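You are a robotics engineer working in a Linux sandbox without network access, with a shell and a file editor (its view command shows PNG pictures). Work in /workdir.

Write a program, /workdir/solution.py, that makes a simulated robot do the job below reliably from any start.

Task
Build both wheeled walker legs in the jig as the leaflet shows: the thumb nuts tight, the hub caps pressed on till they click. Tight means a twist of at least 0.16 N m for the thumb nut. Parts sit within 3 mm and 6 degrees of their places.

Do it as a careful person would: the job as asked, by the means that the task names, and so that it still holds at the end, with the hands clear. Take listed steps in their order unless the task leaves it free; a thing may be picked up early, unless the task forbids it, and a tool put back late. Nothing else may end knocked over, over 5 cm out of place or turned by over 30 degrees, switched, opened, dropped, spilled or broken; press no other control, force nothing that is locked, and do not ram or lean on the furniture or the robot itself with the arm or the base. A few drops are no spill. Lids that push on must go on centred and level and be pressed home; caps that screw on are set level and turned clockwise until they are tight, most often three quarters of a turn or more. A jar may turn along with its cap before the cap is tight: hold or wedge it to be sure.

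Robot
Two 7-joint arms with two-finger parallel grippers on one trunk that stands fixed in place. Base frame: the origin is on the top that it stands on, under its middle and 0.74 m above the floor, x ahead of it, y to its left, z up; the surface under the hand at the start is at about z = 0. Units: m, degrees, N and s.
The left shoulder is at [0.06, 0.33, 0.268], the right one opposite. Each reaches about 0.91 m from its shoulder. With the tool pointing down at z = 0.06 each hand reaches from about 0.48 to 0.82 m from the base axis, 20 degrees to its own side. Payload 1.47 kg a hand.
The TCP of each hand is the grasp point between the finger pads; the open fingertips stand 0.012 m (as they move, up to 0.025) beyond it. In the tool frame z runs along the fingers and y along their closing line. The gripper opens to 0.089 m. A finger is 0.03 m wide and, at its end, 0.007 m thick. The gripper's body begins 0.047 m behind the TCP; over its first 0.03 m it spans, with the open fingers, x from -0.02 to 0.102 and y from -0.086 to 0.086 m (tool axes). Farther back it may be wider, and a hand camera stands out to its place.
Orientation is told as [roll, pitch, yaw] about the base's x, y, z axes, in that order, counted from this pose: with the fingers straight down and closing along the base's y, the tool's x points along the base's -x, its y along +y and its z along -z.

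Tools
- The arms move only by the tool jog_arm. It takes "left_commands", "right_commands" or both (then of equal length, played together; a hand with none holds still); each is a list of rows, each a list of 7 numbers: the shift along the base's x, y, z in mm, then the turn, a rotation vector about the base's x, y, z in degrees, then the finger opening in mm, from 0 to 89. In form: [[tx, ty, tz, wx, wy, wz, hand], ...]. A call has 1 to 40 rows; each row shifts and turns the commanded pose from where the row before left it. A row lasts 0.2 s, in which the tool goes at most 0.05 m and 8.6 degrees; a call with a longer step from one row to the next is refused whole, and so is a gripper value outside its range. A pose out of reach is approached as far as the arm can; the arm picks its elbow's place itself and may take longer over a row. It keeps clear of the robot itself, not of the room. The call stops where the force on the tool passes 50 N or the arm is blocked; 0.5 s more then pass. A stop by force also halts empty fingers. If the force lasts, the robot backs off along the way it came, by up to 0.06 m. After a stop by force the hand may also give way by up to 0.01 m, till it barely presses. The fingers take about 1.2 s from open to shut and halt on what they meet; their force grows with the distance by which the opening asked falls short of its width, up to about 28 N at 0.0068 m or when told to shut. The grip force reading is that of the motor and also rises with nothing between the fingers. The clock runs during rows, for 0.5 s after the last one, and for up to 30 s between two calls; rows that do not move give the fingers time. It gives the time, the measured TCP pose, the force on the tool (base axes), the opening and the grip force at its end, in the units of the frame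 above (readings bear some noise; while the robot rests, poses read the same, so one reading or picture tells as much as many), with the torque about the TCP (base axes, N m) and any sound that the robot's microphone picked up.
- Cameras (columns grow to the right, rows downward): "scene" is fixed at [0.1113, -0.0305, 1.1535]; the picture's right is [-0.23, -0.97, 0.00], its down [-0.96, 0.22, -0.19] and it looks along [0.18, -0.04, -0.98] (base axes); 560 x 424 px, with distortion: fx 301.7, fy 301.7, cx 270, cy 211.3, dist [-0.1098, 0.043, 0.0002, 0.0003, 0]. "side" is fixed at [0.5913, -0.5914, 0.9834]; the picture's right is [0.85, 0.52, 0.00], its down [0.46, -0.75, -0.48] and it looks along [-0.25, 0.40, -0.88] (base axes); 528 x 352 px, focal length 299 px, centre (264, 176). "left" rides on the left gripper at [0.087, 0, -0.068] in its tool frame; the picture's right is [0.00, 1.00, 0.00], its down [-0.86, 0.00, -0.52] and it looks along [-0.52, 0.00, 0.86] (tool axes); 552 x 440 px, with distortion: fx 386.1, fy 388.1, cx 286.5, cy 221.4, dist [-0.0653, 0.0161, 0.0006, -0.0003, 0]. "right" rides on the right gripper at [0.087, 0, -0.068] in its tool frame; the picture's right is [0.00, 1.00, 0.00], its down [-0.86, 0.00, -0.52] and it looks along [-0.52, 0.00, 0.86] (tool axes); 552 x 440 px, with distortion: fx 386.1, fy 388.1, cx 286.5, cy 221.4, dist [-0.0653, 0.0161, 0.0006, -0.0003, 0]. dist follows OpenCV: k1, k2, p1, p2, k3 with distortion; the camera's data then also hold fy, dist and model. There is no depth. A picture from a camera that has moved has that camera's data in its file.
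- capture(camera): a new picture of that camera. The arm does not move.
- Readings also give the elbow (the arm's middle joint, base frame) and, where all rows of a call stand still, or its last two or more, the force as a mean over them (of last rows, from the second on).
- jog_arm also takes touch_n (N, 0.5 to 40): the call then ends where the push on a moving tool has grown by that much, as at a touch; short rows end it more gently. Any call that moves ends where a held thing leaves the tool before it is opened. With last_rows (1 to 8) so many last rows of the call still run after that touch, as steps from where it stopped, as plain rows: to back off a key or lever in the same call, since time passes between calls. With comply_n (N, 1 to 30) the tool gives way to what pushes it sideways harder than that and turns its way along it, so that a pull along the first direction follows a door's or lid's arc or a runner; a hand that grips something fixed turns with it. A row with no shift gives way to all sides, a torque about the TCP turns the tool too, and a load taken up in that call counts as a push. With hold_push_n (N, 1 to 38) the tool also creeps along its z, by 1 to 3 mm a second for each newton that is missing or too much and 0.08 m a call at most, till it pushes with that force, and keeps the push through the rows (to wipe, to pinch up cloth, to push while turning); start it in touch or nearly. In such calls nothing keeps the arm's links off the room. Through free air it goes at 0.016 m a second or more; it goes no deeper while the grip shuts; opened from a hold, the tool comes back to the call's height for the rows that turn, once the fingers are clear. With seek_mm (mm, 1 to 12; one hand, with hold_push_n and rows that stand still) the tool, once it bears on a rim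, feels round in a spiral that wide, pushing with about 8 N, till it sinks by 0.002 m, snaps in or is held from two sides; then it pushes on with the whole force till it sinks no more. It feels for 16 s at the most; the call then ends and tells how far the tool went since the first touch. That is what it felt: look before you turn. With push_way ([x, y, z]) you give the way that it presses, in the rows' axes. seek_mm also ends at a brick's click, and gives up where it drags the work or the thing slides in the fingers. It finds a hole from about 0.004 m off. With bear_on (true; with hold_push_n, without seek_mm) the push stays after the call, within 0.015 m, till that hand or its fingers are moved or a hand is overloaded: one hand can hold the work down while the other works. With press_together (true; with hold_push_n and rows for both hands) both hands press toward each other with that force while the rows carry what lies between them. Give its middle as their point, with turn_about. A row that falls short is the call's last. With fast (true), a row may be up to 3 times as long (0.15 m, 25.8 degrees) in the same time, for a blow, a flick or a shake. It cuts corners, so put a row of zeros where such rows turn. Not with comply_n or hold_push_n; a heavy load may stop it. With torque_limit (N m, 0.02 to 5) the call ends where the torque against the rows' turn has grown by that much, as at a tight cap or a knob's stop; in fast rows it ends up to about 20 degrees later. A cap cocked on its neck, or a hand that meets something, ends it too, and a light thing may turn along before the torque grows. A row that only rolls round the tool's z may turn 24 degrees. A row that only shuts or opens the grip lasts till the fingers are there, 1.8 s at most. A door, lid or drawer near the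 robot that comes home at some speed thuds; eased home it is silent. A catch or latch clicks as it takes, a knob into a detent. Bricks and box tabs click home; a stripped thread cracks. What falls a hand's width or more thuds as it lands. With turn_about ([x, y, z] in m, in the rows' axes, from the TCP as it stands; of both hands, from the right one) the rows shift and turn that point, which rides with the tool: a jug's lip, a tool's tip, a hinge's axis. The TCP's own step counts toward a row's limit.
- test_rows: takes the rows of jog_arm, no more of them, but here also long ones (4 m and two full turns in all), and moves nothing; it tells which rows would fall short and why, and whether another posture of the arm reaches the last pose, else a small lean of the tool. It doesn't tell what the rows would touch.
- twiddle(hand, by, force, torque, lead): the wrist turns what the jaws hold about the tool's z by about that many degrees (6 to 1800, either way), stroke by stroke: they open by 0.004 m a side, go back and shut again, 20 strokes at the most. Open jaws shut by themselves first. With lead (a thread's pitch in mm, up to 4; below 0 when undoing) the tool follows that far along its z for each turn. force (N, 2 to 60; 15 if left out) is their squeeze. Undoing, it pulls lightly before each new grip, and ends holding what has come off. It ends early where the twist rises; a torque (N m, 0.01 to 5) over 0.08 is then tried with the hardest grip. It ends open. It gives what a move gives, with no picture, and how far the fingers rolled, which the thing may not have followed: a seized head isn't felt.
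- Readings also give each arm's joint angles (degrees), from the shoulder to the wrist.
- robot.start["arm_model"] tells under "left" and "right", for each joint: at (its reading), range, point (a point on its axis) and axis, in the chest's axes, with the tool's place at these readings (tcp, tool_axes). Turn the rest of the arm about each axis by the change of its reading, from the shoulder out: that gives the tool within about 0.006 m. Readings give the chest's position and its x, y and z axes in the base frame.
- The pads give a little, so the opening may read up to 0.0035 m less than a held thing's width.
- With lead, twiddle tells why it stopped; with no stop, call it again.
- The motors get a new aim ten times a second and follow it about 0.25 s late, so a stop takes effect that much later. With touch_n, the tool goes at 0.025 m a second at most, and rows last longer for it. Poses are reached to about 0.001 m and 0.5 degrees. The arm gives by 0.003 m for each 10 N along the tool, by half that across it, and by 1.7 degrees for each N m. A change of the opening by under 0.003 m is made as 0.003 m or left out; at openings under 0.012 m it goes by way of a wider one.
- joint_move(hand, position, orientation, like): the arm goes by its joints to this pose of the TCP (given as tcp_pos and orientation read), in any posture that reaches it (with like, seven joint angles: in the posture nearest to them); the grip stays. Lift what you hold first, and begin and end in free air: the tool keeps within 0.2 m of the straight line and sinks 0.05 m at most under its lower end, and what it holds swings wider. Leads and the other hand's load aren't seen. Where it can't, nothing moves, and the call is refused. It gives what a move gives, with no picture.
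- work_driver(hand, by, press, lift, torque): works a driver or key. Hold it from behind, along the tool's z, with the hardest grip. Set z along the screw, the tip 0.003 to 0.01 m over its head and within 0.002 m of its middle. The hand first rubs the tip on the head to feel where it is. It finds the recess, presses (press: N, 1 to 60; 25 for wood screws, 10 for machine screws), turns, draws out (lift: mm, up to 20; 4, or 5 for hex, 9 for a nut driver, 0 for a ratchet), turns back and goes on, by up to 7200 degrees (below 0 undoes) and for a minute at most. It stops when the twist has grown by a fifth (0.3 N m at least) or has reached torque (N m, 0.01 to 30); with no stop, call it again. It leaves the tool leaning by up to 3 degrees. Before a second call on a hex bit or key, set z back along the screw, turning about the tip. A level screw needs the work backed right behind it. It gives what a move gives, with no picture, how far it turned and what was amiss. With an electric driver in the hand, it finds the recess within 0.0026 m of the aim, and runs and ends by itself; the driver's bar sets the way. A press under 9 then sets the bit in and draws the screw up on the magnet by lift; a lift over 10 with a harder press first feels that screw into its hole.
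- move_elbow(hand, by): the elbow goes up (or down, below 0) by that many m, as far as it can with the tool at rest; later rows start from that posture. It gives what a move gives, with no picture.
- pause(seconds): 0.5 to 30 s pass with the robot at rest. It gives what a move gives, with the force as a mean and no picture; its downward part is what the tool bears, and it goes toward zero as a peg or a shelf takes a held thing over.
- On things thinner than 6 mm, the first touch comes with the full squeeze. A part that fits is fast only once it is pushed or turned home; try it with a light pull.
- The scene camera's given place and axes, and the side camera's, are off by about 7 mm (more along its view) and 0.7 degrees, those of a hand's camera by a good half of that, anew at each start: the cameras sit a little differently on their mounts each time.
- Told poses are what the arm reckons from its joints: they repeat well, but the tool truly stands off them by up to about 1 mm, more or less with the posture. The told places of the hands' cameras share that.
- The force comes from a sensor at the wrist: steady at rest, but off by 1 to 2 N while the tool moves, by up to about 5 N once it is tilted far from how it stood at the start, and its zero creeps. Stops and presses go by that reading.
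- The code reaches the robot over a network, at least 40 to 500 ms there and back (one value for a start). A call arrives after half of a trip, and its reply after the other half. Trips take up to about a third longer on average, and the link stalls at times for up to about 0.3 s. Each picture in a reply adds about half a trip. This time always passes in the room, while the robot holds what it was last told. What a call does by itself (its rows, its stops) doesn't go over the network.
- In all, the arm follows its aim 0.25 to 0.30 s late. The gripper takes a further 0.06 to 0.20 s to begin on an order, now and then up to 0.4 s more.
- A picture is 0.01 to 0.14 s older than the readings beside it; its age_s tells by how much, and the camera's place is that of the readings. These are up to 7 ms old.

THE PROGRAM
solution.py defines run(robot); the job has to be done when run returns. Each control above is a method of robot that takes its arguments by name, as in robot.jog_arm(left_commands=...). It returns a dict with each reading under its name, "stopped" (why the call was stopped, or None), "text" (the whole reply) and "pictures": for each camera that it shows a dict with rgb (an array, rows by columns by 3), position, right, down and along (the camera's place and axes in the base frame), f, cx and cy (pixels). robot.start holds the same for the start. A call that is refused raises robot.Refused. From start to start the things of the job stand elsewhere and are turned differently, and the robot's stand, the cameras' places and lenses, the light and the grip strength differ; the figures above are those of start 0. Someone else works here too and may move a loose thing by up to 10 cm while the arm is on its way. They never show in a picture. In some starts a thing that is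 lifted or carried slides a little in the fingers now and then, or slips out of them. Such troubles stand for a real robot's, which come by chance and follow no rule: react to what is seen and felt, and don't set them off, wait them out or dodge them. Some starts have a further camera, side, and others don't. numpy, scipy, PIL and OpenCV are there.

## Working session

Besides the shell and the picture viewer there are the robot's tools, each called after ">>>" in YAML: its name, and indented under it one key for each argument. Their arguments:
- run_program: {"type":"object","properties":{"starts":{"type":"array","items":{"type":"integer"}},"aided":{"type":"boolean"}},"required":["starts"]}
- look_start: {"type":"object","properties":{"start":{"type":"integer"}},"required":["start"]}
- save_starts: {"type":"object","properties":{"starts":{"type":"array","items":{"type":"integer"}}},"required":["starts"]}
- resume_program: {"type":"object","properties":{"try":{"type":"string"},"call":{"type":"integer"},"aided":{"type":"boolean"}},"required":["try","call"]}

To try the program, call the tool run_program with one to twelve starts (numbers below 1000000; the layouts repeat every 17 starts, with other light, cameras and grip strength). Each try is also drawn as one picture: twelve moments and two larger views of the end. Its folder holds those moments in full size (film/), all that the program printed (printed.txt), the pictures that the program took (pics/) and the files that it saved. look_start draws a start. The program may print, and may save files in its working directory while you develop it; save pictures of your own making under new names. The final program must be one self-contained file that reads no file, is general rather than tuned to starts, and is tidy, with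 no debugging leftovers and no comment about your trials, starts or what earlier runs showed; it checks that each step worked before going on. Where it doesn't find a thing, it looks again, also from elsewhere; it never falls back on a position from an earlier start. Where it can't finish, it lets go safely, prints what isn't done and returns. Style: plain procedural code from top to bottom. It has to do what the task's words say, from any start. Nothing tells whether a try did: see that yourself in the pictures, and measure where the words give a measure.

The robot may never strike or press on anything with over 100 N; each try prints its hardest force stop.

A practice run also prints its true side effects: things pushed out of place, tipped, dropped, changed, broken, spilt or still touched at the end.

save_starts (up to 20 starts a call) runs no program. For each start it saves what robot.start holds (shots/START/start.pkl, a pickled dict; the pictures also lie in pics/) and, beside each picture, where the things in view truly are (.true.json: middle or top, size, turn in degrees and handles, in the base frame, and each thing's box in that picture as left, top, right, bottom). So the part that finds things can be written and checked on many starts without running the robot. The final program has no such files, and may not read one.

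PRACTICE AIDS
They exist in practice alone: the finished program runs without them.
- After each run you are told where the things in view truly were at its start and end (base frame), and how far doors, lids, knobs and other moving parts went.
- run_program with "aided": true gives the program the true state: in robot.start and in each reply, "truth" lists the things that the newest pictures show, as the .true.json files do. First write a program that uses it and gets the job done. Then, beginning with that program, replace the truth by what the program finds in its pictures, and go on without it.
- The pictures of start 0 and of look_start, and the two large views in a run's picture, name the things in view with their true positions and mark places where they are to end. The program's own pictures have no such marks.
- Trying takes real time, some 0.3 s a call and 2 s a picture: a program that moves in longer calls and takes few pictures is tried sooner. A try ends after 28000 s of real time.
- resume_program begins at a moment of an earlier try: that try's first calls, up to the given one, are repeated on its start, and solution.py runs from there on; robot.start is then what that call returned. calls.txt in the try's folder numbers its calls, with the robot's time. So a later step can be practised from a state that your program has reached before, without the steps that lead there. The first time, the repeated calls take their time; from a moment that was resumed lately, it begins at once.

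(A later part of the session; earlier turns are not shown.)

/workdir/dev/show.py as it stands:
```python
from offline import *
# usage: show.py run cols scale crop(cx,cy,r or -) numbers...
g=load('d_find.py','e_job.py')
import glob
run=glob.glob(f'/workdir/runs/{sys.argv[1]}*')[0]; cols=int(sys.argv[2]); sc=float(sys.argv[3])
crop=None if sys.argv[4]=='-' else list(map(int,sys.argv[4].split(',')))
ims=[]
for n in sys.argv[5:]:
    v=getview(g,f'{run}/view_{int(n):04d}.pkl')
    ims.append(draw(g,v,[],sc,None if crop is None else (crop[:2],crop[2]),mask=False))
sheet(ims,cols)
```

>>> run_program:
  starts: [119,129,130,131,135,137,139,143,145,146,149,150]
  aided: true

```text
start 119: the program ran to its end; ended at 1167 s after 626 calls; force stops 0; side effects: none; picture: runs/016_start119/film.png
truly, at the start (base frame, m): walker leg middle [0.387, -0.331, 0.045], turned -98.0 degrees; ball bearing middle [0.445, 0.237, 0.024], turned -95.0 degrees; walker wheel middle [0.127, 0.144, 0.018], turned 109.0 degrees; ball bearing middle [0.45, 0.295, 0.024], turned -95.0 degrees; walker leg middle [0.31, -0.399, 0.045], turned -90.0 degrees; spacer middle [0.585, -0.464, 0.026], turned -120.0 degrees; ball bearing middle [0.556, -0.514, 0.024], turned -120.0 degrees; walker wheel middle [0.412, 0.06, 0.018], turned -83.0 degrees; ball bearing middle [0.527, -0.565, 0.024], turned -120.0 degrees; thumb nut middle [0.348, 0.183, 0.006], turned 147.0 degrees; hub cap middle [0.539, 0.198, 0.013], turned 164.0 degrees; thumb nut middle [0.268, -0.575, 0.006], turned 3.0 degrees; walker leaflet middle [0.679, -0.16, 0.133], turned -90.0 degrees; right parts board middle [0.556, -0.514, 0.013], turned -120.0 degrees; left parts board middle [0.445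, 0.237, 0.013], turned -95.0 degrees
truly, at the end (base frame, m): walker leg middle [0.39, -0.088, 0.057], turned -90.0 degrees; ball bearing middle [0.275, -0.087, 0.086], turned -125.0 degrees; walker wheel middle [0.275, -0.087, 0.071], turned 78.0 degrees; ball bearing middle [0.276, -0.233, 0.086], turned -149.0 degrees; walker leg middle [0.391, -0.233, 0.057], turned -90.0 degrees; walker wheel middle [0.276, -0.232, 0.071], turned -113.0 degrees; thumb nut middle [0.275, -0.087, 0.097], turned -136.0 degrees; hub cap middle [0.275, -0.087, 0.096], turned 115.0 degrees; thumb nut middle [0.276, -0.232, 0.097], turned 22.0 degrees; hub cap middle [0.276, -0.232, 0.096], turned 48.0 degrees; left parts board middle [0.445, 0.237, 0.013], turned -95.0 degrees; walker leaflet middle [0.679, -0.16, 0.133], turned -90.0 degrees; right parts board middle [0.556, -0.514, 0.013], turned -120.0 degrees
Both walker legs are built.

start 129: the program ran to its end; ended at 657 s after 360 calls; force stops 0; side effects: none; picture: runs/016_start129/film.png
truly, at the start (base frame, m): walker leg middle [0.23, -0.085, 0.045], turned -90.0 degrees; spacer middle [0.316, 0.355, 0.026], turned -89.0 degrees; ball bearing middle [0.315, 0.413, 0.024], turned -89.0 degrees; walker wheel middle [0.454, 0.465, 0.018], turned 104.0 degrees; ball bearing middle [0.315, 0.471, 0.024], turned -89.0 degrees; walker leg middle [0.229, -0.146, 0.045], turned -92.0 degrees; spacer middle [0.261, -0.272, 0.026], turned -119.0 degrees; ball bearing middle [0.233, -0.322, 0.024], turned -119.0 degrees; walker wheel middle [0.121, 0.452, 0.018], turned -180.0 degrees; ball bearing middle [0.205, -0.373, 0.024], turned -119.0 degrees; thumb nut middle [0.267, 0.274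, 0.006], turned 43.0 degrees; hub cap middle [-0.002, 0.232, 0.013], turned -74.0 degrees; thumb nut middle [0.347, -0.037, 0.006], turned -135.0 degrees; hub cap middle [0.049, -0.124, 0.013], turned -112.0 degrees; walker leaflet middle [0.508, 0.08, 0.133], turned -87.0 degrees; right parts board middle [0.233, -0.322, 0.013], turned -119.0 degrees
truly, at the end (base frame, m): walker leg middle [0.241, 0.162, 0.057], turned -90.0 degrees; spacer middle [0.126, 0.161, 0.046], turned -47.0 degrees; ball bearing middle [0.126, 0.161, 0.055], turned -47.0 degrees; walker wheel middle [0.454, 0.465, 0.018], turned 104.0 degrees; ball bearing middle [0.315, 0.471, 0.024], turned -89.0 degrees; walker leg middle [0.225, 0.018, 0.064], turned -90.0 degrees; spacer middle [0.11, 0.017, 0.06], turned 46.0 degrees; ball bearing middle [0.11, 0.017, 0.077], turned -6.0 degrees; walker wheel middle [0.121, 0.452, 0.018], turned -180.0 degrees; ball bearing middle [0.205, -0.373, 0.024], turned -119.0 degrees; thumb nut middle [0.267, 0.274, 0.006], turned 43.0 degrees; hub cap middle [-0.002, 0.232, 0.013], turned -74.0 degrees; thumb nut middle [0.347, -0.037, 0.006], turned -135.0 degrees; hub cap middle [0.049, -0.124, 0.013], turned -112.0 degrees; right parts board middle [0.233, -0.322, 0.013], turned -119.0 degrees; walker leaflet middle [0.508, 0.08, 0.133], turned -87.0 degrees
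Not finished: a bearing has got away and cannot be found. Still to be fitted: right bearing, left wheel, right wheel, left bearing, right bearing, left nut, right nut, left cap, right cap.

start 130: the program ran to its end; ended at 1230 s after 709 calls; force stops 0; side effects: none; picture: runs/016_start130/film.png
truly, at the start (base frame, m): walker leg middle [0.176, -0.157, 0.045], turned 78.0 degrees; spacer middle [0.4, 0.297, 0.026], turned -95.0 degrees; ball bearing middle [0.405, 0.354, 0.024], turned -95.0 degrees; walker wheel middle [0.214, 0.426, 0.018], turned -143.0 degrees; ball bearing middle [0.409, 0.412, 0.024], turned -95.0 degrees; walker leg middle [0.264, -0.246, 0.045], turned -95.0 degrees; spacer middle [0.331, -0.369, 0.026], turned -99.0 degrees; ball bearing middle [0.322, -0.426, 0.024], turned -99.0 degrees; walker wheel middle [0.415, 0.164, 0.018], turned -141.0 degrees; ball bearing middle [0.313, -0.484, 0.024], turned -99.0 degrees; thumb nut middle [0.569, 0.276, 0.006], turned 9.0 degrees; hub cap middle [0.174, 0.158, 0.013], turned 136.0 degrees; thumb nut middle [0.458, -0.24, 0.006], turned 81.0 degrees; hub cap middle [0.469, -0.495, 0.013], turned 119.0 degrees; right parts board middle [0.322, -0.426, 0.013], turned -99.0 degrees; walker leaflet middle [0.624, -0.066, 0.133], turned -92.0 degrees
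truly, at the end (base frame, m): walker leg middle [0.341, 0.062, 0.057], turned -90.0 degrees; ball bearing middle [0.226, 0.062, 0.055], turned -176.0 degrees; walker wheel middle [0.226, -0.081, 0.071], turned -29.0 degrees; ball bearing middle [0.226, 0.062, 0.087], turned -116.0 degrees; walker leg middle [0.34, -0.082, 0.057], turned -90.0 degrees; ball bearing middle [0.225, -0.081, 0.055], turned -32.0 degrees; walker wheel middle [0.226, 0.062, 0.071], turned -170.0 degrees; ball bearing middle [0.225, -0.081, 0.087], turned -68.0 degrees; thumb nut middle [0.226, 0.062, 0.097], turned -44.0 degrees; hub cap middle [0.226, 0.062, 0.096], turned 132.0 degrees; thumb nut middle [0.225, -0.081, 0.097], turned 61.0 degrees; hub cap middle [0.226, -0.081, 0.096], turned -122.0 degrees; right parts board middle [0.322, -0.426, 0.013], turned -99.0 degrees; walker leaflet middle [0.624, -0.066, 0.133], turned -92.0 degrees
Both walker legs are built.

start 131: the program ran to its end; ended at 1195 s after 619 calls; force stops 0; side effects: none; picture: runs/016_start131/film.png
truly, at the start (base frame, m): walker leg middle [0.395, -0.329, 0.045], turned -94.0 degrees; spacer middle [0.517, 0.193, 0.026], turned -74.0 degrees; ball bearing middle [0.501, 0.249, 0.024], turned -74.0 degrees; walker wheel middle [0.186, 0.13, 0.018], turned -144.0 degrees; ball bearing middle [0.485, 0.305, 0.024], turned -74.0 degrees; walker leg middle [0.378, -0.403, 0.045], turned -91.0 degrees; spacer middle [0.444, -0.495, 0.026], turned -92.0 degrees; ball bearing middle [0.442, -0.553, 0.024], turned -92.0 degrees; walker wheel middle [0.434, 0.043, 0.018], turned -162.0 degrees; ball bearing middle [0.44, -0.611, 0.024], turned -92.0 degrees; thumb nut middle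 [0.218, 0.006, 0.006], turned 154.0 degrees; hub cap middle [0.377, 0.17, 0.013], turned -144.0 degrees; thumb nut middle [0.597, -0.463, 0.006], turned 99.0 degrees; hub cap middle [0.361, -0.61, 0.013], turned -162.0 degrees; right parts board middle [0.442, -0.553, 0.013], turned -92.0 degrees; walker leaflet middle [0.667, -0.144, 0.133], turned -88.0 degrees
truly, at the end (base frame, m): walker leg middle [0.39, -0.089, 0.057], turned -90.0 degrees; ball bearing middle [0.276, -0.088, 0.086], turned -165.0 degrees; walker wheel middle [0.276, -0.232, 0.071], turned 166.0 degrees; ball bearing middle [0.276, -0.233, 0.086], turned -146.0 degrees; walker leg middle [0.391, -0.233, 0.057], turned -90.0 degrees; ball bearing middle [0.276, -0.088, 0.055], turned -27.0 degrees; walker wheel middle [0.276, -0.088, 0.071], turned 165.0 degrees; ball bearing middle [0.276, -0.232, 0.055], turned -85.0 degrees; thumb nut middle [0.275, -0.088, 0.097], turned 143.0 degrees; hub cap middle [0.276, -0.088, 0.096], turned -166.0 degrees; thumb nut middle [0.276, -0.232, 0.097], turned 78.0 degrees; hub cap middle [0.276, -0.232, 0.096], turned -103.0 degrees; right parts board middle [0.442, -0.553, 0.013], turned -92.0 degrees; walker leaflet middle [0.667, -0.144, 0.133], turned -88.0 degrees; left parts board middle [0.501, 0.249, 0.013], turned -74.0 degrees
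Both walker legs are built.

start 135: the program ran to its end; ended at 574 s after 309 calls; force stops 0; side effects: none; picture: runs/016_start135/film.png
truly, at the start (base frame, m): walker leg middle [0.394, -0.223, 0.045], turned -90.0 degrees; spacer middle [0.416, 0.315, 0.026], turned -84.0 degrees; ball bearing middle [0.41, 0.373, 0.024], turned -84.0 degrees; walker wheel middle [0.25, 0.386, 0.018], turned -44.0 degrees; ball bearing middle [0.404, 0.431, 0.024], turned -84.0 degrees; walker leg middle [0.568, -0.411, 0.045], turned 173.0 degrees; spacer middle [0.458, -0.426, 0.026], turned -111.0 degrees; ball bearing middle [0.437, -0.48, 0.024], turned -111.0 degrees; walker wheel middle [0.452, 0.159, 0.018], turned -89.0 degrees; ball bearing middle [0.416, -0.534, 0.024], turned -111.0 degrees; thumb nut middle [0.243, 0.099, 0.006], turned 163.0 degrees; hub cap middle [0.528, 0.317, 0.013], turned -122.0 degrees; thumb nut middle [0.311, -0.365, 0.006], turned 81.0 degrees; hub cap middle [0.286, -0.492, 0.013], turned -16.0 degrees; walker leaflet middle [0.661, -0.033, 0.133], turned -86.0 degrees; right parts board middle [0.437, -0.48, 0.013], turned -111.0 degrees
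truly, at the end (base frame, m): walker leg middle [0.377, 0.012, 0.064], turned -90.0 degrees; spacer middle [0.262, 0.011, 0.06], turned -143.0 degrees; ball bearing middle [0.263, 0.011, 0.078], turned 116.0 degrees; walker wheel middle [0.25, 0.386, 0.018], turned -44.0 degrees; ball bearing middle [0.404, 0.431, 0.024], turned -84.0 degrees; walker leg middle [0.391, -0.131, 0.057], turned -90.0 degrees; spacer middle [0.276, -0.131, 0.046], turned -50.0 degrees; ball bearing middle [0.437, -0.48, 0.024], turned -111.0 degrees; walker wheel middle [0.452, 0.159, 0.018], turned -89.0 degrees; ball bearing middle [0.416, -0.534, 0.024], turned -111.0 degrees; thumb nut middle [0.243, 0.099, 0.006], turned 163.0 degrees; hub cap middle [0.528, 0.317, 0.013], turned -122.0 degrees; thumb nut middle [0.311, -0.365, 0.006], turned 81.0 degrees; hub cap middle [0.286, -0.492, 0.013], turned -16.0 degrees; right parts board middle [0.437, -0.48, 0.013], turned -111.0 degrees; walker leaflet middle [0.661, -0.033, 0.133], turned -86.0 degrees
Not finished: a bearing has got away and cannot be found. Still to be fitted: left bearing, right bearing, left wheel, right wheel, left bearing, right bearing, left nut, right nut, left cap, right cap.

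start 137: the program ran to its end; ended at 1107 s after 622 calls; force stops 0; side effects: none; picture: runs/016_start137/film.png
truly, at the start (base frame, m): walker leg middle [0.397, -0.22, 0.045], turned -88.0 degrees; spacer middle [0.443, 0.304, 0.026], turned -90.0 degrees; ball bearing middle [0.444, 0.362, 0.024], turned -90.0 degrees; walker wheel middle [0.206, 0.231, 0.018], turned -154.0 degrees; ball bearing middle [0.444, 0.42, 0.024], turned -90.0 degrees; walker leg middle [0.423, -0.298, 0.045], turned -87.0 degrees; spacer middle [0.435, -0.371, 0.026], turned -94.0 degrees; ball bearing middle [0.431, -0.429, 0.024], turned -94.0 degrees; walker wheel middle [0.398, 0.141, 0.018], turned -117.0 degrees; ball bearing middle [0.426, -0.487, 0.024], turned -94.0 degrees; thumb nut middle [0.217, 0.089, 0.006], turned 112.0 degrees; hub cap middle [0.677, 0.299, 0.013], turned 150.0 degrees; hub cap middle [0.548, -0.374, 0.013], turned -5.0 degrees; right parts board middle [0.431, -0.429, 0.013], turned -94.0 degrees; walker leaflet middle [0.679, -0.06, 0.133], turned -90.0 degrees
truly, at the end (base frame, m): walker leg middle [0.391, 0.011, 0.057], turned -90.0 degrees; walker wheel middle [0.276, -0.132, 0.071], turned 176.0 degrees; ball bearing middle [0.276, 0.011, 0.086], turned -115.0 degrees; walker leg middle [0.39, -0.132, 0.057], turned -90.0 degrees; ball bearing middle [0.276, -0.132, 0.055], turned 27.0 degrees; walker wheel middle [0.276, 0.012, 0.071], turned -148.0 degrees; thumb nut middle [0.276, 0.012, 0.097], turned 88.0 degrees; hub cap middle [0.276, -0.132, 0.096], turned 80.0 degrees; hub cap middle [0.276, 0.012, 0.096], turned 52.0 degrees; right parts board middle [0.431, -0.429, 0.013], turned -94.0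 degrees; walker leaflet middle [0.679, -0.06, 0.133], turned -90.0 degrees
Both walker legs are built.

start 139: the program ran to its end; ended at 1174 s after 633 calls; force stops 0; side effects: none; picture: runs/016_start139/film.png
truly, at the start (base frame, m): walker leg middle [0.327, -0.177, 0.045], turned -90.0 degrees; spacer middle [0.432, 0.364, 0.026], turned -82.0 degrees; ball bearing middle [0.423, 0.421, 0.024], turned -82.0 degrees; walker wheel middle [0.251, 0.447, 0.018], turned 19.0 degrees; ball bearing middle [0.415, 0.479, 0.024], turned -82.0 degrees; walker leg middle [0.297, -0.373, 0.045], turned 172.0 degrees; spacer middle [0.412, -0.259, 0.026], turned -92.0 degrees; ball bearing middle [0.41, -0.317, 0.024], turned -92.0 degrees; walker wheel middle [0.405, 0.188, 0.018], turned -66.0 degrees; ball bearing middle [0.408, -0.375, 0.024], turned -92.0 degrees; thumb nut middle [0.542, 0.294, 0.006], turned 91.0 degrees; hub cap middle [0.593, 0.369, 0.013], turned 17.0 degrees; thumb nut middle [0.6, -0.315, 0.006], turned -30.0 degrees; hub cap middle [0.195, -0.359, 0.013], turned -148.0 degrees; walker leaflet middle [0.608, 0.002, 0.133], turned -88.0 degrees; right parts board middle [0.41, -0.317, 0.013], turned -92.0 degrees
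truly, at the end (base frame, m): walker leg middle [0.341, 0.061, 0.057], turned -90.0 degrees; spacer middle [0.226, 0.061, 0.046], turned 151.0 degrees; ball bearing middle [0.226, 0.061, 0.086], turned -152.0 degrees; walker wheel middle [0.226, -0.082, 0.071], turned -43.0 degrees; ball bearing middle [0.226, -0.082, 0.086], turned -172.0 degrees; walker leg middle [0.341, -0.082, 0.057], turned -90.0 degrees; ball bearing middle [0.226, 0.062, 0.055], turned -25.0 degrees; walker wheel middle [0.226, 0.061, 0.071], turned -75.0 degrees; ball bearing middle [0.226, -0.082, 0.055], turned -45.0 degrees; thumb nut middle [0.226, 0.061, 0.097], turned 106.0 degrees; hub cap middle [0.226, 0.061, 0.096], turned -45.0 degrees; thumb nut middle [0.226, -0.082, 0.097], turned 47.0 degrees; hub cap middle [0.226, -0.082, 0.096], turned 69.0 degrees; left parts board middle [0.423, 0.421, 0.013], turned -82.0 degrees; right parts board middle [0.41, -0.317, 0.013], turned -92.0 degrees; walker leaflet middle [0.608, 0.002, 0.133], turned -88.0 degrees
Both walker legs are built.

start 143: the program ran to its end; ended at 1168 s after 653 calls; force stops 0; side effects: none; picture: runs/016_start143/film.png
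truly, at the start (base frame, m): walker leg middle [0.217, -0.04, 0.045], turned -4.0 degrees; spacer middle [0.435, 0.276, 0.026], turned -99.0 degrees; ball bearing middle [0.444, 0.333, 0.024], turned -99.0 degrees; walker wheel middle [0.095, 0.17, 0.018], turned -16.0 degrees; ball bearing middle [0.452, 0.39, 0.024], turned -99.0 degrees; walker leg middle [0.261, -0.255, 0.045], turned -84.0 degrees; spacer middle [0.56, -0.305, 0.026], turned -111.0 degrees; ball bearing middle [0.539, -0.359, 0.024], turned -111.0 degrees; walker wheel middle [0.426, 0.145, 0.018], turned -30.0 degrees; ball bearing middle [0.518, -0.414, 0.024], turned -111.0 degrees; thumb nut middle [0.338, 0.311, 0.006], turned -157.0 degrees; hub cap middle [0.536, 0.275, 0.013], turned 71.0 degrees; thumb nut middle [0.486, -0.194, 0.006], turned -132.0 degrees; hub cap middle [0.354, -0.492, 0.013], turned -24.0 degrees; walker leaflet middle [0.664, -0.015, 0.133], turned -93.0 degrees; right parts board middle [0.539, -0.359, 0.013], turned -111.0 degrees
truly, at the end (base frame, m): walker leg middle [0.391, -0.132, 0.057], turned -90.0 degrees; ball bearing middle [0.276, 0.012, 0.055], turned -148.0 degrees; walker wheel middle [0.276, -0.131, 0.071], turned -77.0 degrees; ball bearing middle [0.276, -0.131, 0.086], turned -175.0 degrees; walker leg middle [0.391, 0.012, 0.057], turned -90.0 degrees; ball bearing middle [0.276, -0.132, 0.055], turned -65.0 degrees; walker wheel middle [0.276, 0.012, 0.071], turned -60.0 degrees; ball bearing middle [0.276, 0.013, 0.087], turned -37.0 degrees; thumb nut middle [0.276, 0.012, 0.097], turned -178.0 degrees; hub cap middle [0.276, 0.012, 0.096], turned 11.0 degrees; thumb nut middle [0.276, -0.131, 0.097], turned -37.0 degrees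; hub cap middle [0.276, -0.131, 0.096], turned 6.0 degrees; left parts board middle [0.444, 0.333, 0.013], turned -99.0 degrees; walker leaflet middle [0.664, -0.015, 0.133], turned -93.0 degrees; right parts board middle [0.539, -0.359, 0.013], turned -111.0 degrees
Both walker legs are built.

start 145: the program ran to its end; ended at 1247 s after 650 calls; force stops 0; side effects: none; picture: runs/016_start145/film.png
truly, at the start (base frame, m): walker leg middle [0.305, -0.166, 0.045], turned -96.0 degrees; spacer middle [0.391, 0.331, 0.026], turned -98.0 degrees; ball bearing middle [0.399, 0.388, 0.024], turned -98.0 degrees; walker wheel middle [0.211, 0.404, 0.018], turned -16.0 degrees; ball bearing middle [0.407, 0.446, 0.024], turned -98.0 degrees; walker leg middle [0.31, -0.255, 0.045], turned -86.0 degrees; spacer middle [0.354, -0.337, 0.026], turned -73.0 degrees; ball bearing middle [0.371, -0.392, 0.024], turned -73.0 degrees; walker wheel middle [0.42, 0.205, 0.018], turned -90.0 degrees; ball bearing middle [0.388, -0.448, 0.024], turned -73.0 degrees; thumb nut middle [0.218, 0.145, 0.006], turned -40.0 degrees; hub cap middle [0.524, 0.415, 0.013], turned -148.0 degrees; thumb nut middle [0.259, -0.327, 0.006], turned 38.0 degrees; hub cap middle [0.503, -0.246, 0.013], turned 164.0 degrees; walker leaflet middle [0.626, 0.031, 0.133], turned -92.0 degrees; right parts board middle [0.371, -0.392, 0.013], turned -73.0 degrees
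truly, at the end (base frame, m): walker leg middle [0.341, 0.061, 0.057], turned -90.0 degrees; spacer middle [0.225, 0.061, 0.046], turned -162.0 degrees; ball bearing middle [0.226, 0.061, 0.055], turned -168.0 degrees; walker wheel middle [0.226, -0.082, 0.071], turned 122.0 degrees; ball bearing middle [0.226, 0.061, 0.087], turned 116.0 degrees; walker leg middle [0.341, -0.082, 0.057], turned -90.0 degrees; spacer middle [0.226, -0.082, 0.046], turned 69.0 degrees; ball bearing middle [0.226, -0.082, 0.056], turned -67.0 degrees; walker wheel middle [0.226, 0.062, 0.071], turned -129.0 degrees; ball bearing middle [0.226, -0.082, 0.087], turned -44.0 degrees; thumb nut middle [0.218, 0.145, 0.006], turned -40.0 degrees; hub cap middle [0.524, 0.415, 0.013], turned -148.0 degrees; thumb nut middle [0.226, 0.061, 0.097], turned 38.0 degrees; hub cap middle [0.503, -0.246, 0.013], turned 164.0 degrees; left parts board middle [0.399, 0.388, 0.013], turned -98.0 degrees; walker leaflet middle [0.626, 0.031, 0.133], turned -92.0 degrees
Not finished: a nut could not be fitted. Still to be fitted: right nut, left cap, right cap.

start 146: the program ran to its end; ended at 1333 s after 750 calls; force stops 0; side effects: none; picture: runs/016_start146/film.png
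truly, at the start (base frame, m): walker leg middle [0.23, -0.085, 0.045], turned -90.0 degrees; spacer middle [0.316, 0.355, 0.026], turned -89.0 degrees; ball bearing middle [0.315, 0.413, 0.024], turned -89.0 degrees; walker wheel middle [0.454, 0.465, 0.018], turned 104.0 degrees; ball bearing middle [0.315, 0.471, 0.024], turned -89.0 degrees; walker leg middle [0.229, -0.146, 0.045], turned -92.0 degrees; spacer middle [0.261, -0.272, 0.026], turned -119.0 degrees; ball bearing middle [0.233, -0.322, 0.024], turned -119.0 degrees; walker wheel middle [0.121, 0.452, 0.018], turned -180.0 degrees; ball bearing middle [0.205, -0.373, 0.024], turned -119.0 degrees; thumb nut middle [0.267, 0.274, 0.006], turned 43.0 degrees; hub cap middle [-0.002, 0.232, 0.013], turned -74.0 degrees; thumb nut middle [0.347, -0.037, 0.006], turned -135.0 degrees; hub cap middle [0.049, -0.124, 0.013], turned -112.0 degrees; walker leaflet middle [0.508, 0.08, 0.133], turned -87.0 degrees; right parts board middle [0.233, -0.322, 0.013], turned -119.0 degrees
truly, at the end (base frame, m): walker leg middle [0.24, 0.162, 0.057], turned -90.0 degrees; walker wheel middle [0.125, 0.162, 0.071], turned -86.0 degrees; ball bearing middle [0.125, 0.162, 0.086], turned -76.0 degrees; walker leg middle [0.24, 0.018, 0.057], turned -90.0 degrees; ball bearing middle [0.125, 0.018, 0.055], turned 10.0 degrees; walker wheel middle [0.125, 0.018, 0.071], turned -68.0 degrees; thumb nut middle [0.125, 0.162, 0.097], turned 21.0 degrees; hub cap middle [0.125, 0.162, 0.096], turned -178.0 degrees; thumb nut middle [0.125, 0.018, 0.097], turned 11.0 degrees; hub cap middle [0.125, 0.018, 0.096], turned -94.0 degrees; walker leaflet middle [0.508, 0.08, 0.133], turned -87.0 degrees; right parts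 board middle [0.233, -0.323, 0.013], turned -119.0 degrees
Both walker legs are built.

start 149: the program ran to its end; ended at 1325 s after 722 calls; force stops 0; side effects: none; picture: runs/016_start149/film.png
truly, at the start (base frame, m): walker leg middle [0.342, -0.239, 0.045], turned -96.0 degrees; spacer middle [0.355, 0.182, 0.026], turned -100.0 degrees; ball bearing middle [0.364, 0.239, 0.024], turned -100.0 degrees; walker wheel middle [0.196, 0.369, 0.018], turned -168.0 degrees; ball bearing middle [0.374, 0.296, 0.024], turned -100.0 degrees; walker leg middle [0.33, -0.3, 0.045], turned -90.0 degrees; spacer middle [0.476, -0.382, 0.026], turned -129.0 degrees; ball bearing middle [0.439, -0.428, 0.024], turned -129.0 degrees; walker wheel middle [0.529, 0.407, 0.018], turned -143.0 degrees; ball bearing middle [0.403, -0.473, 0.024], turned -129.0 degrees; thumb nut middle [0.087, 0.221, 0.006], turned -174.0 degrees; hub cap middle [0.527, 0.243, 0.013], turned 172.0 degrees; thumb nut middle [0.244, -0.416, 0.006], turned -159.0 degrees; hub cap middle [0.32, -0.539, 0.013], turned -173.0 degrees; walker leaflet middle [0.618, -0.054, 0.133], turned -93.0 degrees; right parts board middle [0.439, -0.428, 0.013], turned -129.0 degrees
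truly, at the end (base frame, m): walker leg middle [0.34, 0.011, 0.057], turned -90.0 degrees; ball bearing middle [0.225, 0.011, 0.055], turned 148.0 degrees; walker wheel middle [0.225, -0.131, 0.071], turned -46.0 degrees; ball bearing middle [0.226, 0.012, 0.086], turned -165.0 degrees; walker leg middle [0.34, -0.132, 0.057], turned -90.0 degrees; spacer middle [0.225, -0.131, 0.046], turned -101.0 degrees; ball bearing middle [0.225, -0.131, 0.055], turned -7.0 degrees; walker wheel middle [0.226, 0.011, 0.071], turned 136.0 degrees; ball bearing middle [0.225, -0.131, 0.086], turned -88.0 degrees; thumb nut middle [0.225, -0.131, 0.097], turned 109.0 degrees; hub cap middle [0.226, 0.011, 0.096], turned 123.0 degrees; thumb nut middle [0.225, 0.012, 0.097], turned -131.0 degrees; hub cap middle [0.225, -0.131, 0.096], turned -39.0 degrees; left parts board middle [0.364, 0.239, 0.013], turned -100.0 degrees; walker leaflet middle [0.618, -0.054, 0.133], turned -93.0 degrees; right parts board middle [0.439, -0.428, 0.013], turned -129.0 degrees
Both walker legs are built.

start 150: the program ran to its end; ended at 1119 s after 613 calls; force stops 0; side effects: none; picture: runs/016_start150/film.png
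truly, at the start (base frame, m): walker leg middle [0.344, -0.279, 0.045], turned -93.0 degrees; spacer middle [0.422, 0.17, 0.026], turned -93.0 degrees; ball bearing middle [0.426, 0.228, 0.024], turned -93.0 degrees; walker wheel middle [0.207, 0.243, 0.018], turned 56.0 degrees; ball bearing middle [0.429, 0.285, 0.024], turned -93.0 degrees; walker leg middle [0.265, -0.463, 0.045], turned -177.0 degrees; spacer middle [0.43, -0.354, 0.026], turned -118.0 degrees; ball bearing middle [0.403, -0.405, 0.024], turned -118.0 degrees; walker wheel middle [0.588, 0.299, 0.018], turned 145.0 degrees; ball bearing middle [0.376, -0.457, 0.024], turned -118.0 degrees; thumb nut middle [0.379, 0.1, 0.006], turned -49.0 degrees; hub cap middle [0.346, 0.416, 0.013], turned 40.0 degrees; thumb nut middle [0.591, -0.398, 0.006], turned 128.0 degrees; hub cap middle [0.526, -0.418, 0.013], turned -107.0 degrees; right parts board middle [0.403, -0.405, 0.013], turned -118.0 degrees; walker leaflet middle [0.668, -0.117, 0.133], turned -92.0 degrees
truly, at the end (base frame, m): walker leg middle [0.389, 0.011, 0.057], turned -90.0 degrees; ball bearing middle [0.274, 0.011, 0.055], turned 176.0 degrees; walker wheel middle [0.274, 0.011, 0.071], turned 38.0 degrees; ball bearing middle [0.274, 0.011, 0.087], turned -125.0 degrees; walker leg middle [0.39, -0.132, 0.057], turned -90.0 degrees; ball bearing middle [0.275, -0.131, 0.055], turned -67.0 degrees; walker wheel middle [0.276, -0.131, 0.071], turned 74.0 degrees; ball bearing middle [0.276, -0.131, 0.086], turned -136.0 degrees; thumb nut middle [0.274, 0.011, 0.097], turned -50.0 degrees; hub cap middle [0.275, 0.011, 0.096], turned -29.0 degrees; thumb nut middle [0.275, -0.131, 0.097], turned 114.0 degrees; hub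 cap middle [0.276, -0.131, 0.096], turned -56.0 degrees; left parts board middle [0.426, 0.228, 0.013], turned -93.0 degrees; right parts board middle [0.403, -0.405, 0.013], turned -118.0 degrees; walker leaflet middle [0.668, -0.117, 0.133], turned -92.0 degrees
Both walker legs are built.
```

```bash
cd /workdir; for s in 129 135; do echo "== $s"; tac runs/016_start$s/log.txt | sed '/=====/q' | tac | cut -c1-200 | grep -v "OFF\|REFUSED" | head -40; done
```

```text
== 129
[251 t456 r880] ===== 5 ('bearing', 0.052, -0.072)
[262 t482 r922] bearing left high [232.79, -322.1, 20.0] 0.0 low [-0.13, -0.29, 0.0] m1.00 s1.00 both [0.05, 0.06, -0.43] m1.00 true [0.233, -0.322] z[0.02, 0.027] tilt 0 yaw -119.0
[267 t488 r933] gripped 0.022 19.3 at [-0.33, -0.0, 26.33] seen [0.16, 0.13, -0.0] 1.0
[276 t503 r962]    held [-0.01, -0.05, 0.0] 0.95
[276 t503 r962] axle [1.68, -0.44, -1.22] m0.82 s1.00 [126.29, 18.21, 13.22]
[279 t507 r968]    approach [0.27, 0.08, 0.47] [ 0.31 -0.05 -0.4 ]
[280 t510 r973] entered [0.05, -0.46, 100.78] [-0.6  0.   0. ]
[281 t514 r984]    wrung [0.67, -1.02, -6.13] [-0.9  1.6  6.3] [0.05, 0.02, -0.06] 0.0213
[282 t520 r999]    wrung [0.77, -0.82, 27.77] [0.6 0.7 7.6] [0.05, -0.08, -0.08] 0.0213
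[283 t525 r1013]    wrung [0.37, -1.02, 17.47] [-0.3  0.8  7.6] [0.04, -0.02, -0.09] 0.0213
[284 t531 r1030]    wrung [-0.13, -0.62, 7.37] [0.7 0.4 7.5] [-0.01, -0.04, -0.09] 0.0213
[285 t534 r1040]    wrung [-0.13, -0.32, 0.87] [-0.7 -0.1  5.3] [-0.01, -0.05, -0.05] 0.0213
[286 t538 r1051]    wrung [0.17, -0.32, -5.83] [1.2 1.  7.5] [0.0, -0.01, -0.06] 0.0213
[286 t538 r1051] let go [0.17, -0.32, -3.83] [1.2 1.  7.5]
[291 t545 r1065]    press [-0.09, 0.69, 0.4] [0. 0. 0.] [-0.3 -0.1  0.1] 0.0213
[292 t546 r1069]    press [0.01, -0.91, 0.4] [1.9 1.9 3.7] [-0.3  0.  -0. ] 0.0213
[293 t548 r1071]    press [0.21, -0.71, 0.3] [-0.5  2.8  9.1] [ 0.3 -0.5 -0. ] 0.0213
[294 t549 r1074]    press [0.11, -0.61, -1.4] [-1.1  3.  11.9] [0.4 0.1 0.1] 0.0213
[295 t550 r1076]    press [0.31, -0.81, -3.5] [-1.   2.3 13. ] [0.3 0.2 0.2] 0.0213
[296 t551 r1079] pressed -3.5 
[300 t556 r1091]    press [0.91, 0.19, 6.7] [0. 0. 0.] [-0.1  0.3  0.1] 0.0213
[301 t557 r1094]    press [0.91, -0.11, 6.5] [2.9 2.3 5. ] [-0.1  0.4 -0. ] 0.0213
[302 t558 r1098]    press [-0.09, 0.99, 1.7] [ 1.4  0.8 -0.2] [ 0.1  0.1 -0.2] 0.0213
[303 t559 r1101]    press [-0.09, 0.59, -1.9] [0.3 1.5 0.1] [-0.   0.1 -0.1] 0.0213
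[304 t560 r1104]    press [-0.39, 0.39, -3.5] [0.5 2.3 1.8] [-0.2 -0.2  0.2] 0.0213
[305 t562 r1106]    press [-0.29, 0.09, -3.5] [-3.3  4.2  7.7] [-0.3 -0.2  0.2] 0.0213
[306 t563 r1109]    press [-0.29, -0.51, -3.9] [-3.7  5.5 13.8] [-0.  -0.3  0.3] 0.0213
[307 t564 r1112] pressed -3.9 
[311 t568 r1121] bearing in place? [-3.88, 1.26, 0.0] -0.0 m0.12 s1.00 true [0.11, 0.017] z[0.073, 0.082] tilt 3 yaw -6.0
[314 t571 r1126] bearing in place? [0.08, 5.74, 0.0] 0.0 m0.23 s1.00 true [0.11, 0.017] z[0.073, 0.082] tilt 3 yaw -6.0
[317 t575 r1131] bearing in place? [0.38, -5.34, 0.0] 0.0 m0.17 s1.00 true [0.11, 0.017] z[0.073, 0.082] tilt 3 yaw -6.0
[317 t575 r1131] DROPPED [124.9, 17.1, 185.0]
[360 t656 r1267] STUCK a bearing has got away and cannot be found
== 135
[196 t369 r667] ===== 4 ('bearing', 0.052, 0.072)
[202 t383 r689] bearing left high [409.81, 372.88, 20.0] -0.0 low [0.41, -0.57, 0.0] m1.00 s1.00 both [-0.21, -0.04, 0.9] m1.00 true [0.41, 0.373] z[0.02, 0.027] tilt 0 yaw -84.0
[207 t389 r699] gripped 0.0213 16.5 at [0.74, 0.0, 26.3] seen [0.02, -0.24, 0.0] 1.0
[216 t408 r734]    held [1.94, 0.01, -0.0] 0.66
[218 t412 r742]     SOUND ['heard: thud']
[218 t412 r742]     joint_move stopped: stopped (left hand): the held thing left the tool; the commanded pose is now the measured  {'heard': 'thud'}
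[218 t412 r742] DROPPED [298.6, 180.0, 183.6]
[229 t433 r767] bearing left high [291.91, 144.68, -0.0] 0.0 low [0.66, -1.04, 0.0] m1.00 s1.00 both [0.5, -0.98, -0.14] m0.69 true [0.292, 0.145] z[0.0, 0.007] tilt 0 yaw 127.0
[234 t439 r775] gripped 0.0215 20.3 at [-0.04, 0.0, 25.74] seen [0.19, -0.1, -0.0] 0.9
[242 t452 r795]    held [0.01, -0.04, -0.0] 0.92
[242 t452 r795] axle [-0.36, 0.64, -0.17] m0.86 s1.00 [274.0, 12.31, 12.17]
[245 t455 r800]    approach [0.06, -0.28, -0.44] [-0.06  0.13 -0.2 ]
[246 t458 r804] entered [-0.02, -0.24, 100.36] [0.2 0.2 0.4]
[247 t462 r814]    wrung [0.86, -0.68, -7.54] [-1.1  0.5  5.8] [0.09, 0.02, -0.08] 0.0213
[248 t468 r829]    wrung [1.06, -1.18, 24.56] [-0.2  0.8  6.4] [0.06, 0.01, -0.07] 0.0213
[249 t473 r843]    wrung [0.56, -0.58, 13.56] [-0.1 -0.6  7.6] [0.05, 0.0, -0.07] 0.0213
[250 t479 r856]    wrung [-1.24, 0.82, -4.44] [-0.7 -1.6  2. ] [0.01, 0.04, -0.03] 0.0213
[250 t479 r856] let go [-1.24, 0.82, -2.44] [-0.7 -1.6  2. ]
[255 t486 r868]    press [-0.8, 0.29, 4.7] [0. 0. 0.] [-0.2 -0.  -0.4] 0.0213
[256 t487 r873]    press [0.0, -0.11, 4.6] [-1.6  1.3  4.1] [-0.2 -0.   0. ] 0.0213
[257 t488 r876]    press [0.3, -0.41, 4.6] [-2.4  3.5  8.9] [-0.2 -0.   0. ] 0.0213
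[258 t490 r878]    press [0.6, -0.41, 3.6] [-2.3  2.4 12.8] [0.1 0.2 0.1] 0.0213
[259 t491 r881]    press [1.1, -0.81, -0.1] [-0.4  0.7 12.2] [0.5 0.2 0. ] 0.0213
[260 t492 r884] pressed -0.1 
[264 t497 r892] bearing in place? [5.07, -11.97, -0.0] 0.0 m0.14 s1.00 true [0.263, 0.011] z[0.074, 0.082] tilt 2 yaw 116.0
[267 t500 r897] bearing in place? [-1.06, 4.04, 0.0] 0.0 m0.20 s1.00 true [0.263, 0.011] z[0.074, 0.082] tilt 2 yaw 116.0
[270 t504 r903] bearing in place? [-6.19, 4.39, 0.0] -0.0 m0.10 s1.00 true [0.263, 0.011] z[0.074, 0.082] tilt 2 yaw 116.0
[270 t504 r903] DROPPED [274.7, 12.0, 185.0]
[309 t574 r1014] STUCK a bearing has got away and cannot be found
```

```bash
cd /workdir && tac runs/016_start145/log.txt | sed '/=====/q' | tac | cut -c1-200 | head -40
```

```text
[535 t983 r1967] ===== 11 ('nut', 0.091, -0.072)
[542 t1001 r1989] nut right high [217.85, 145.32, 0.0] -0.0 low [-0.04, 0.08, 0.0] m0.18 s1.00 both [-0.01, -0.05, 0.23] m0.54 true [0.218, 0.145] z[0.0, 0.013] tilt 0 yaw -40.0
[550 t1018 r2009] no room
[556 t1033 r2027] nut right high [217.76, 145.38, 0.0] -0.0 low [0.09, 0.06, 0.0] m0.19 s1.00 both [0.07, -0.08, 0.26] m0.56 true [0.218, 0.145] z[0.0, 0.013] tilt 0 yaw -40.0
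[564 t1049 r2046] no room
[570 t1064 r2066] nut right high [217.9, 145.5, 0.0] -0.0 low [0.09, -0.1, 0.0] m0.19 s1.00 both [0.04, -0.04, -0.1] m0.56 true [0.218, 0.145] z[0.0, 0.013] tilt 0 yaw -40.0
[581 t1090 r2099] nut right high [218.05, 145.17, 0.0] 0.0 low [-0.32, 0.19, 0.0] m0.18 s1.00 both [-0.16, -0.04, 0.39] m0.55 true [0.218, 0.145] z[0.0, 0.013] tilt 0 yaw -40.0
[589 t1106 r2120] no room
[595 t1121 r2138] nut right high [217.86, 145.41, 0.0] 0.0 low [-0.07, 0.02, 0.0] m0.18 s1.00 both [-0.04, -0.05, 0.15] m0.55 true [0.218, 0.145] z[0.0, 0.013] tilt 0 yaw -40.0
[606 t1146 r2169] nut right high [217.86, 145.25, 0.0] -0.0 low [-0.1, 0.19, 0.0] m0.22 s1.00 both [-0.04, -0.08, 0.5] m0.58 true [0.218, 0.145] z[0.0, 0.013] tilt 0 yaw -40.0
[617 t1172 r2202] nut right high [217.85, 145.25, 0.0] -0.0 low [-0.15, 0.21, 0.0] m0.19 s1.00 both [-0.05, -0.1, 0.55] m0.56 true [0.218, 0.145] z[0.0, 0.013] tilt 0 yaw -40.0
[628 t1198 r2234] nut right high [217.97, 145.43, 0.0] -0.0 low [-0.24, 0.01, 0.0] m0.19 s1.00 both [-0.13, -0.04, 0.11] m0.56 true [0.218, 0.145] z[0.0, 0.013] tilt 0 yaw -40.0
[636 t1216 r2258] no room
[642 t1231 r2276] nut right high [217.62, 145.56, 0.0] 0.0 low [0.13, -0.06, 0.0] m0.18 s1.00 both [0.08, -0.02, -0.04] m0.55 true [0.218, 0.145] z[0.0, 0.013] tilt 0 yaw -40.0
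[650 t1246 r2293] no room
[650 t1246 r2293] STUCK a nut could not be fitted
```

```bash
cd /workdir/dev && ls ../runs/016_start145/view_05[3-8]* | xargs -n1 basename | tr '\n' ' '; python3 show.py 016_start145 3 1 - 539 542 550; cd ..; for s in 119 130 131 137 139 143 145 146 149 150; do echo "$s: $(grep -h tighten runs/016_start$s/log.txt | awk '{printf "%s ", $6}') F=$(grep -h tighten runs/016_start$s/log.txt | tail -1 | awk '{print $NF}') nutgrip=$(grep -A1 '] nut .* high' runs/016_start$s/log.txt | grep gripped | tail -1 | awk '{print $6}')"; done
```

```text
view_0535.pkl view_0539.pkl view_0542.pkl view_0547.pkl view_0550.pkl view_0553.pkl view_0556.pkl view_0561.pkl view_0564.pkl view_0567.pkl view_0570.pkl view_0575.pkl view_0578.pkl view_0581.pkl view_0586.pkl view_0589.pkl 119: 0.14 0.18 0.26 0.22 0.27  F=27.7 nutgrip=27.3
130: 0.19 0.10 0.16 0.20 0.28 0.02 0.02 0.02 0.02 0.01 0.06 0.12 0.16 0.07 0.17 0.24  F=28.1 nutgrip=21.3
131: 0.08 0.13 0.16 0.08 0.20 0.25 0.29  F=28.4 nutgrip=18.2
137: 0.08 0.14 0.17 0.23 0.28 0.20 0.24  F=27.2 nutgrip=26.8
139: 0.15 0.19 0.21 0.29 0.03 0.02 0.02 0.02 0.02 0.30  F=28.1 nutgrip=27.5
143: 0.26 0.13 0.16 0.23 0.28  F=27.8 nutgrip=27.0
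145: 0.14 0.15 0.08 0.20 0.24  F=28.2 nutgrip=26.9
146: 0.09 0.15 0.18 0.25 0.22 0.27  F=27.9 nutgrip=27.5
149: 0.15 0.20 0.27 0.17 0.23 0.26  F=27.5 nutgrip=27.3
150: 0.13 0.25 0.27  F=28.1 nutgrip=20.8
```

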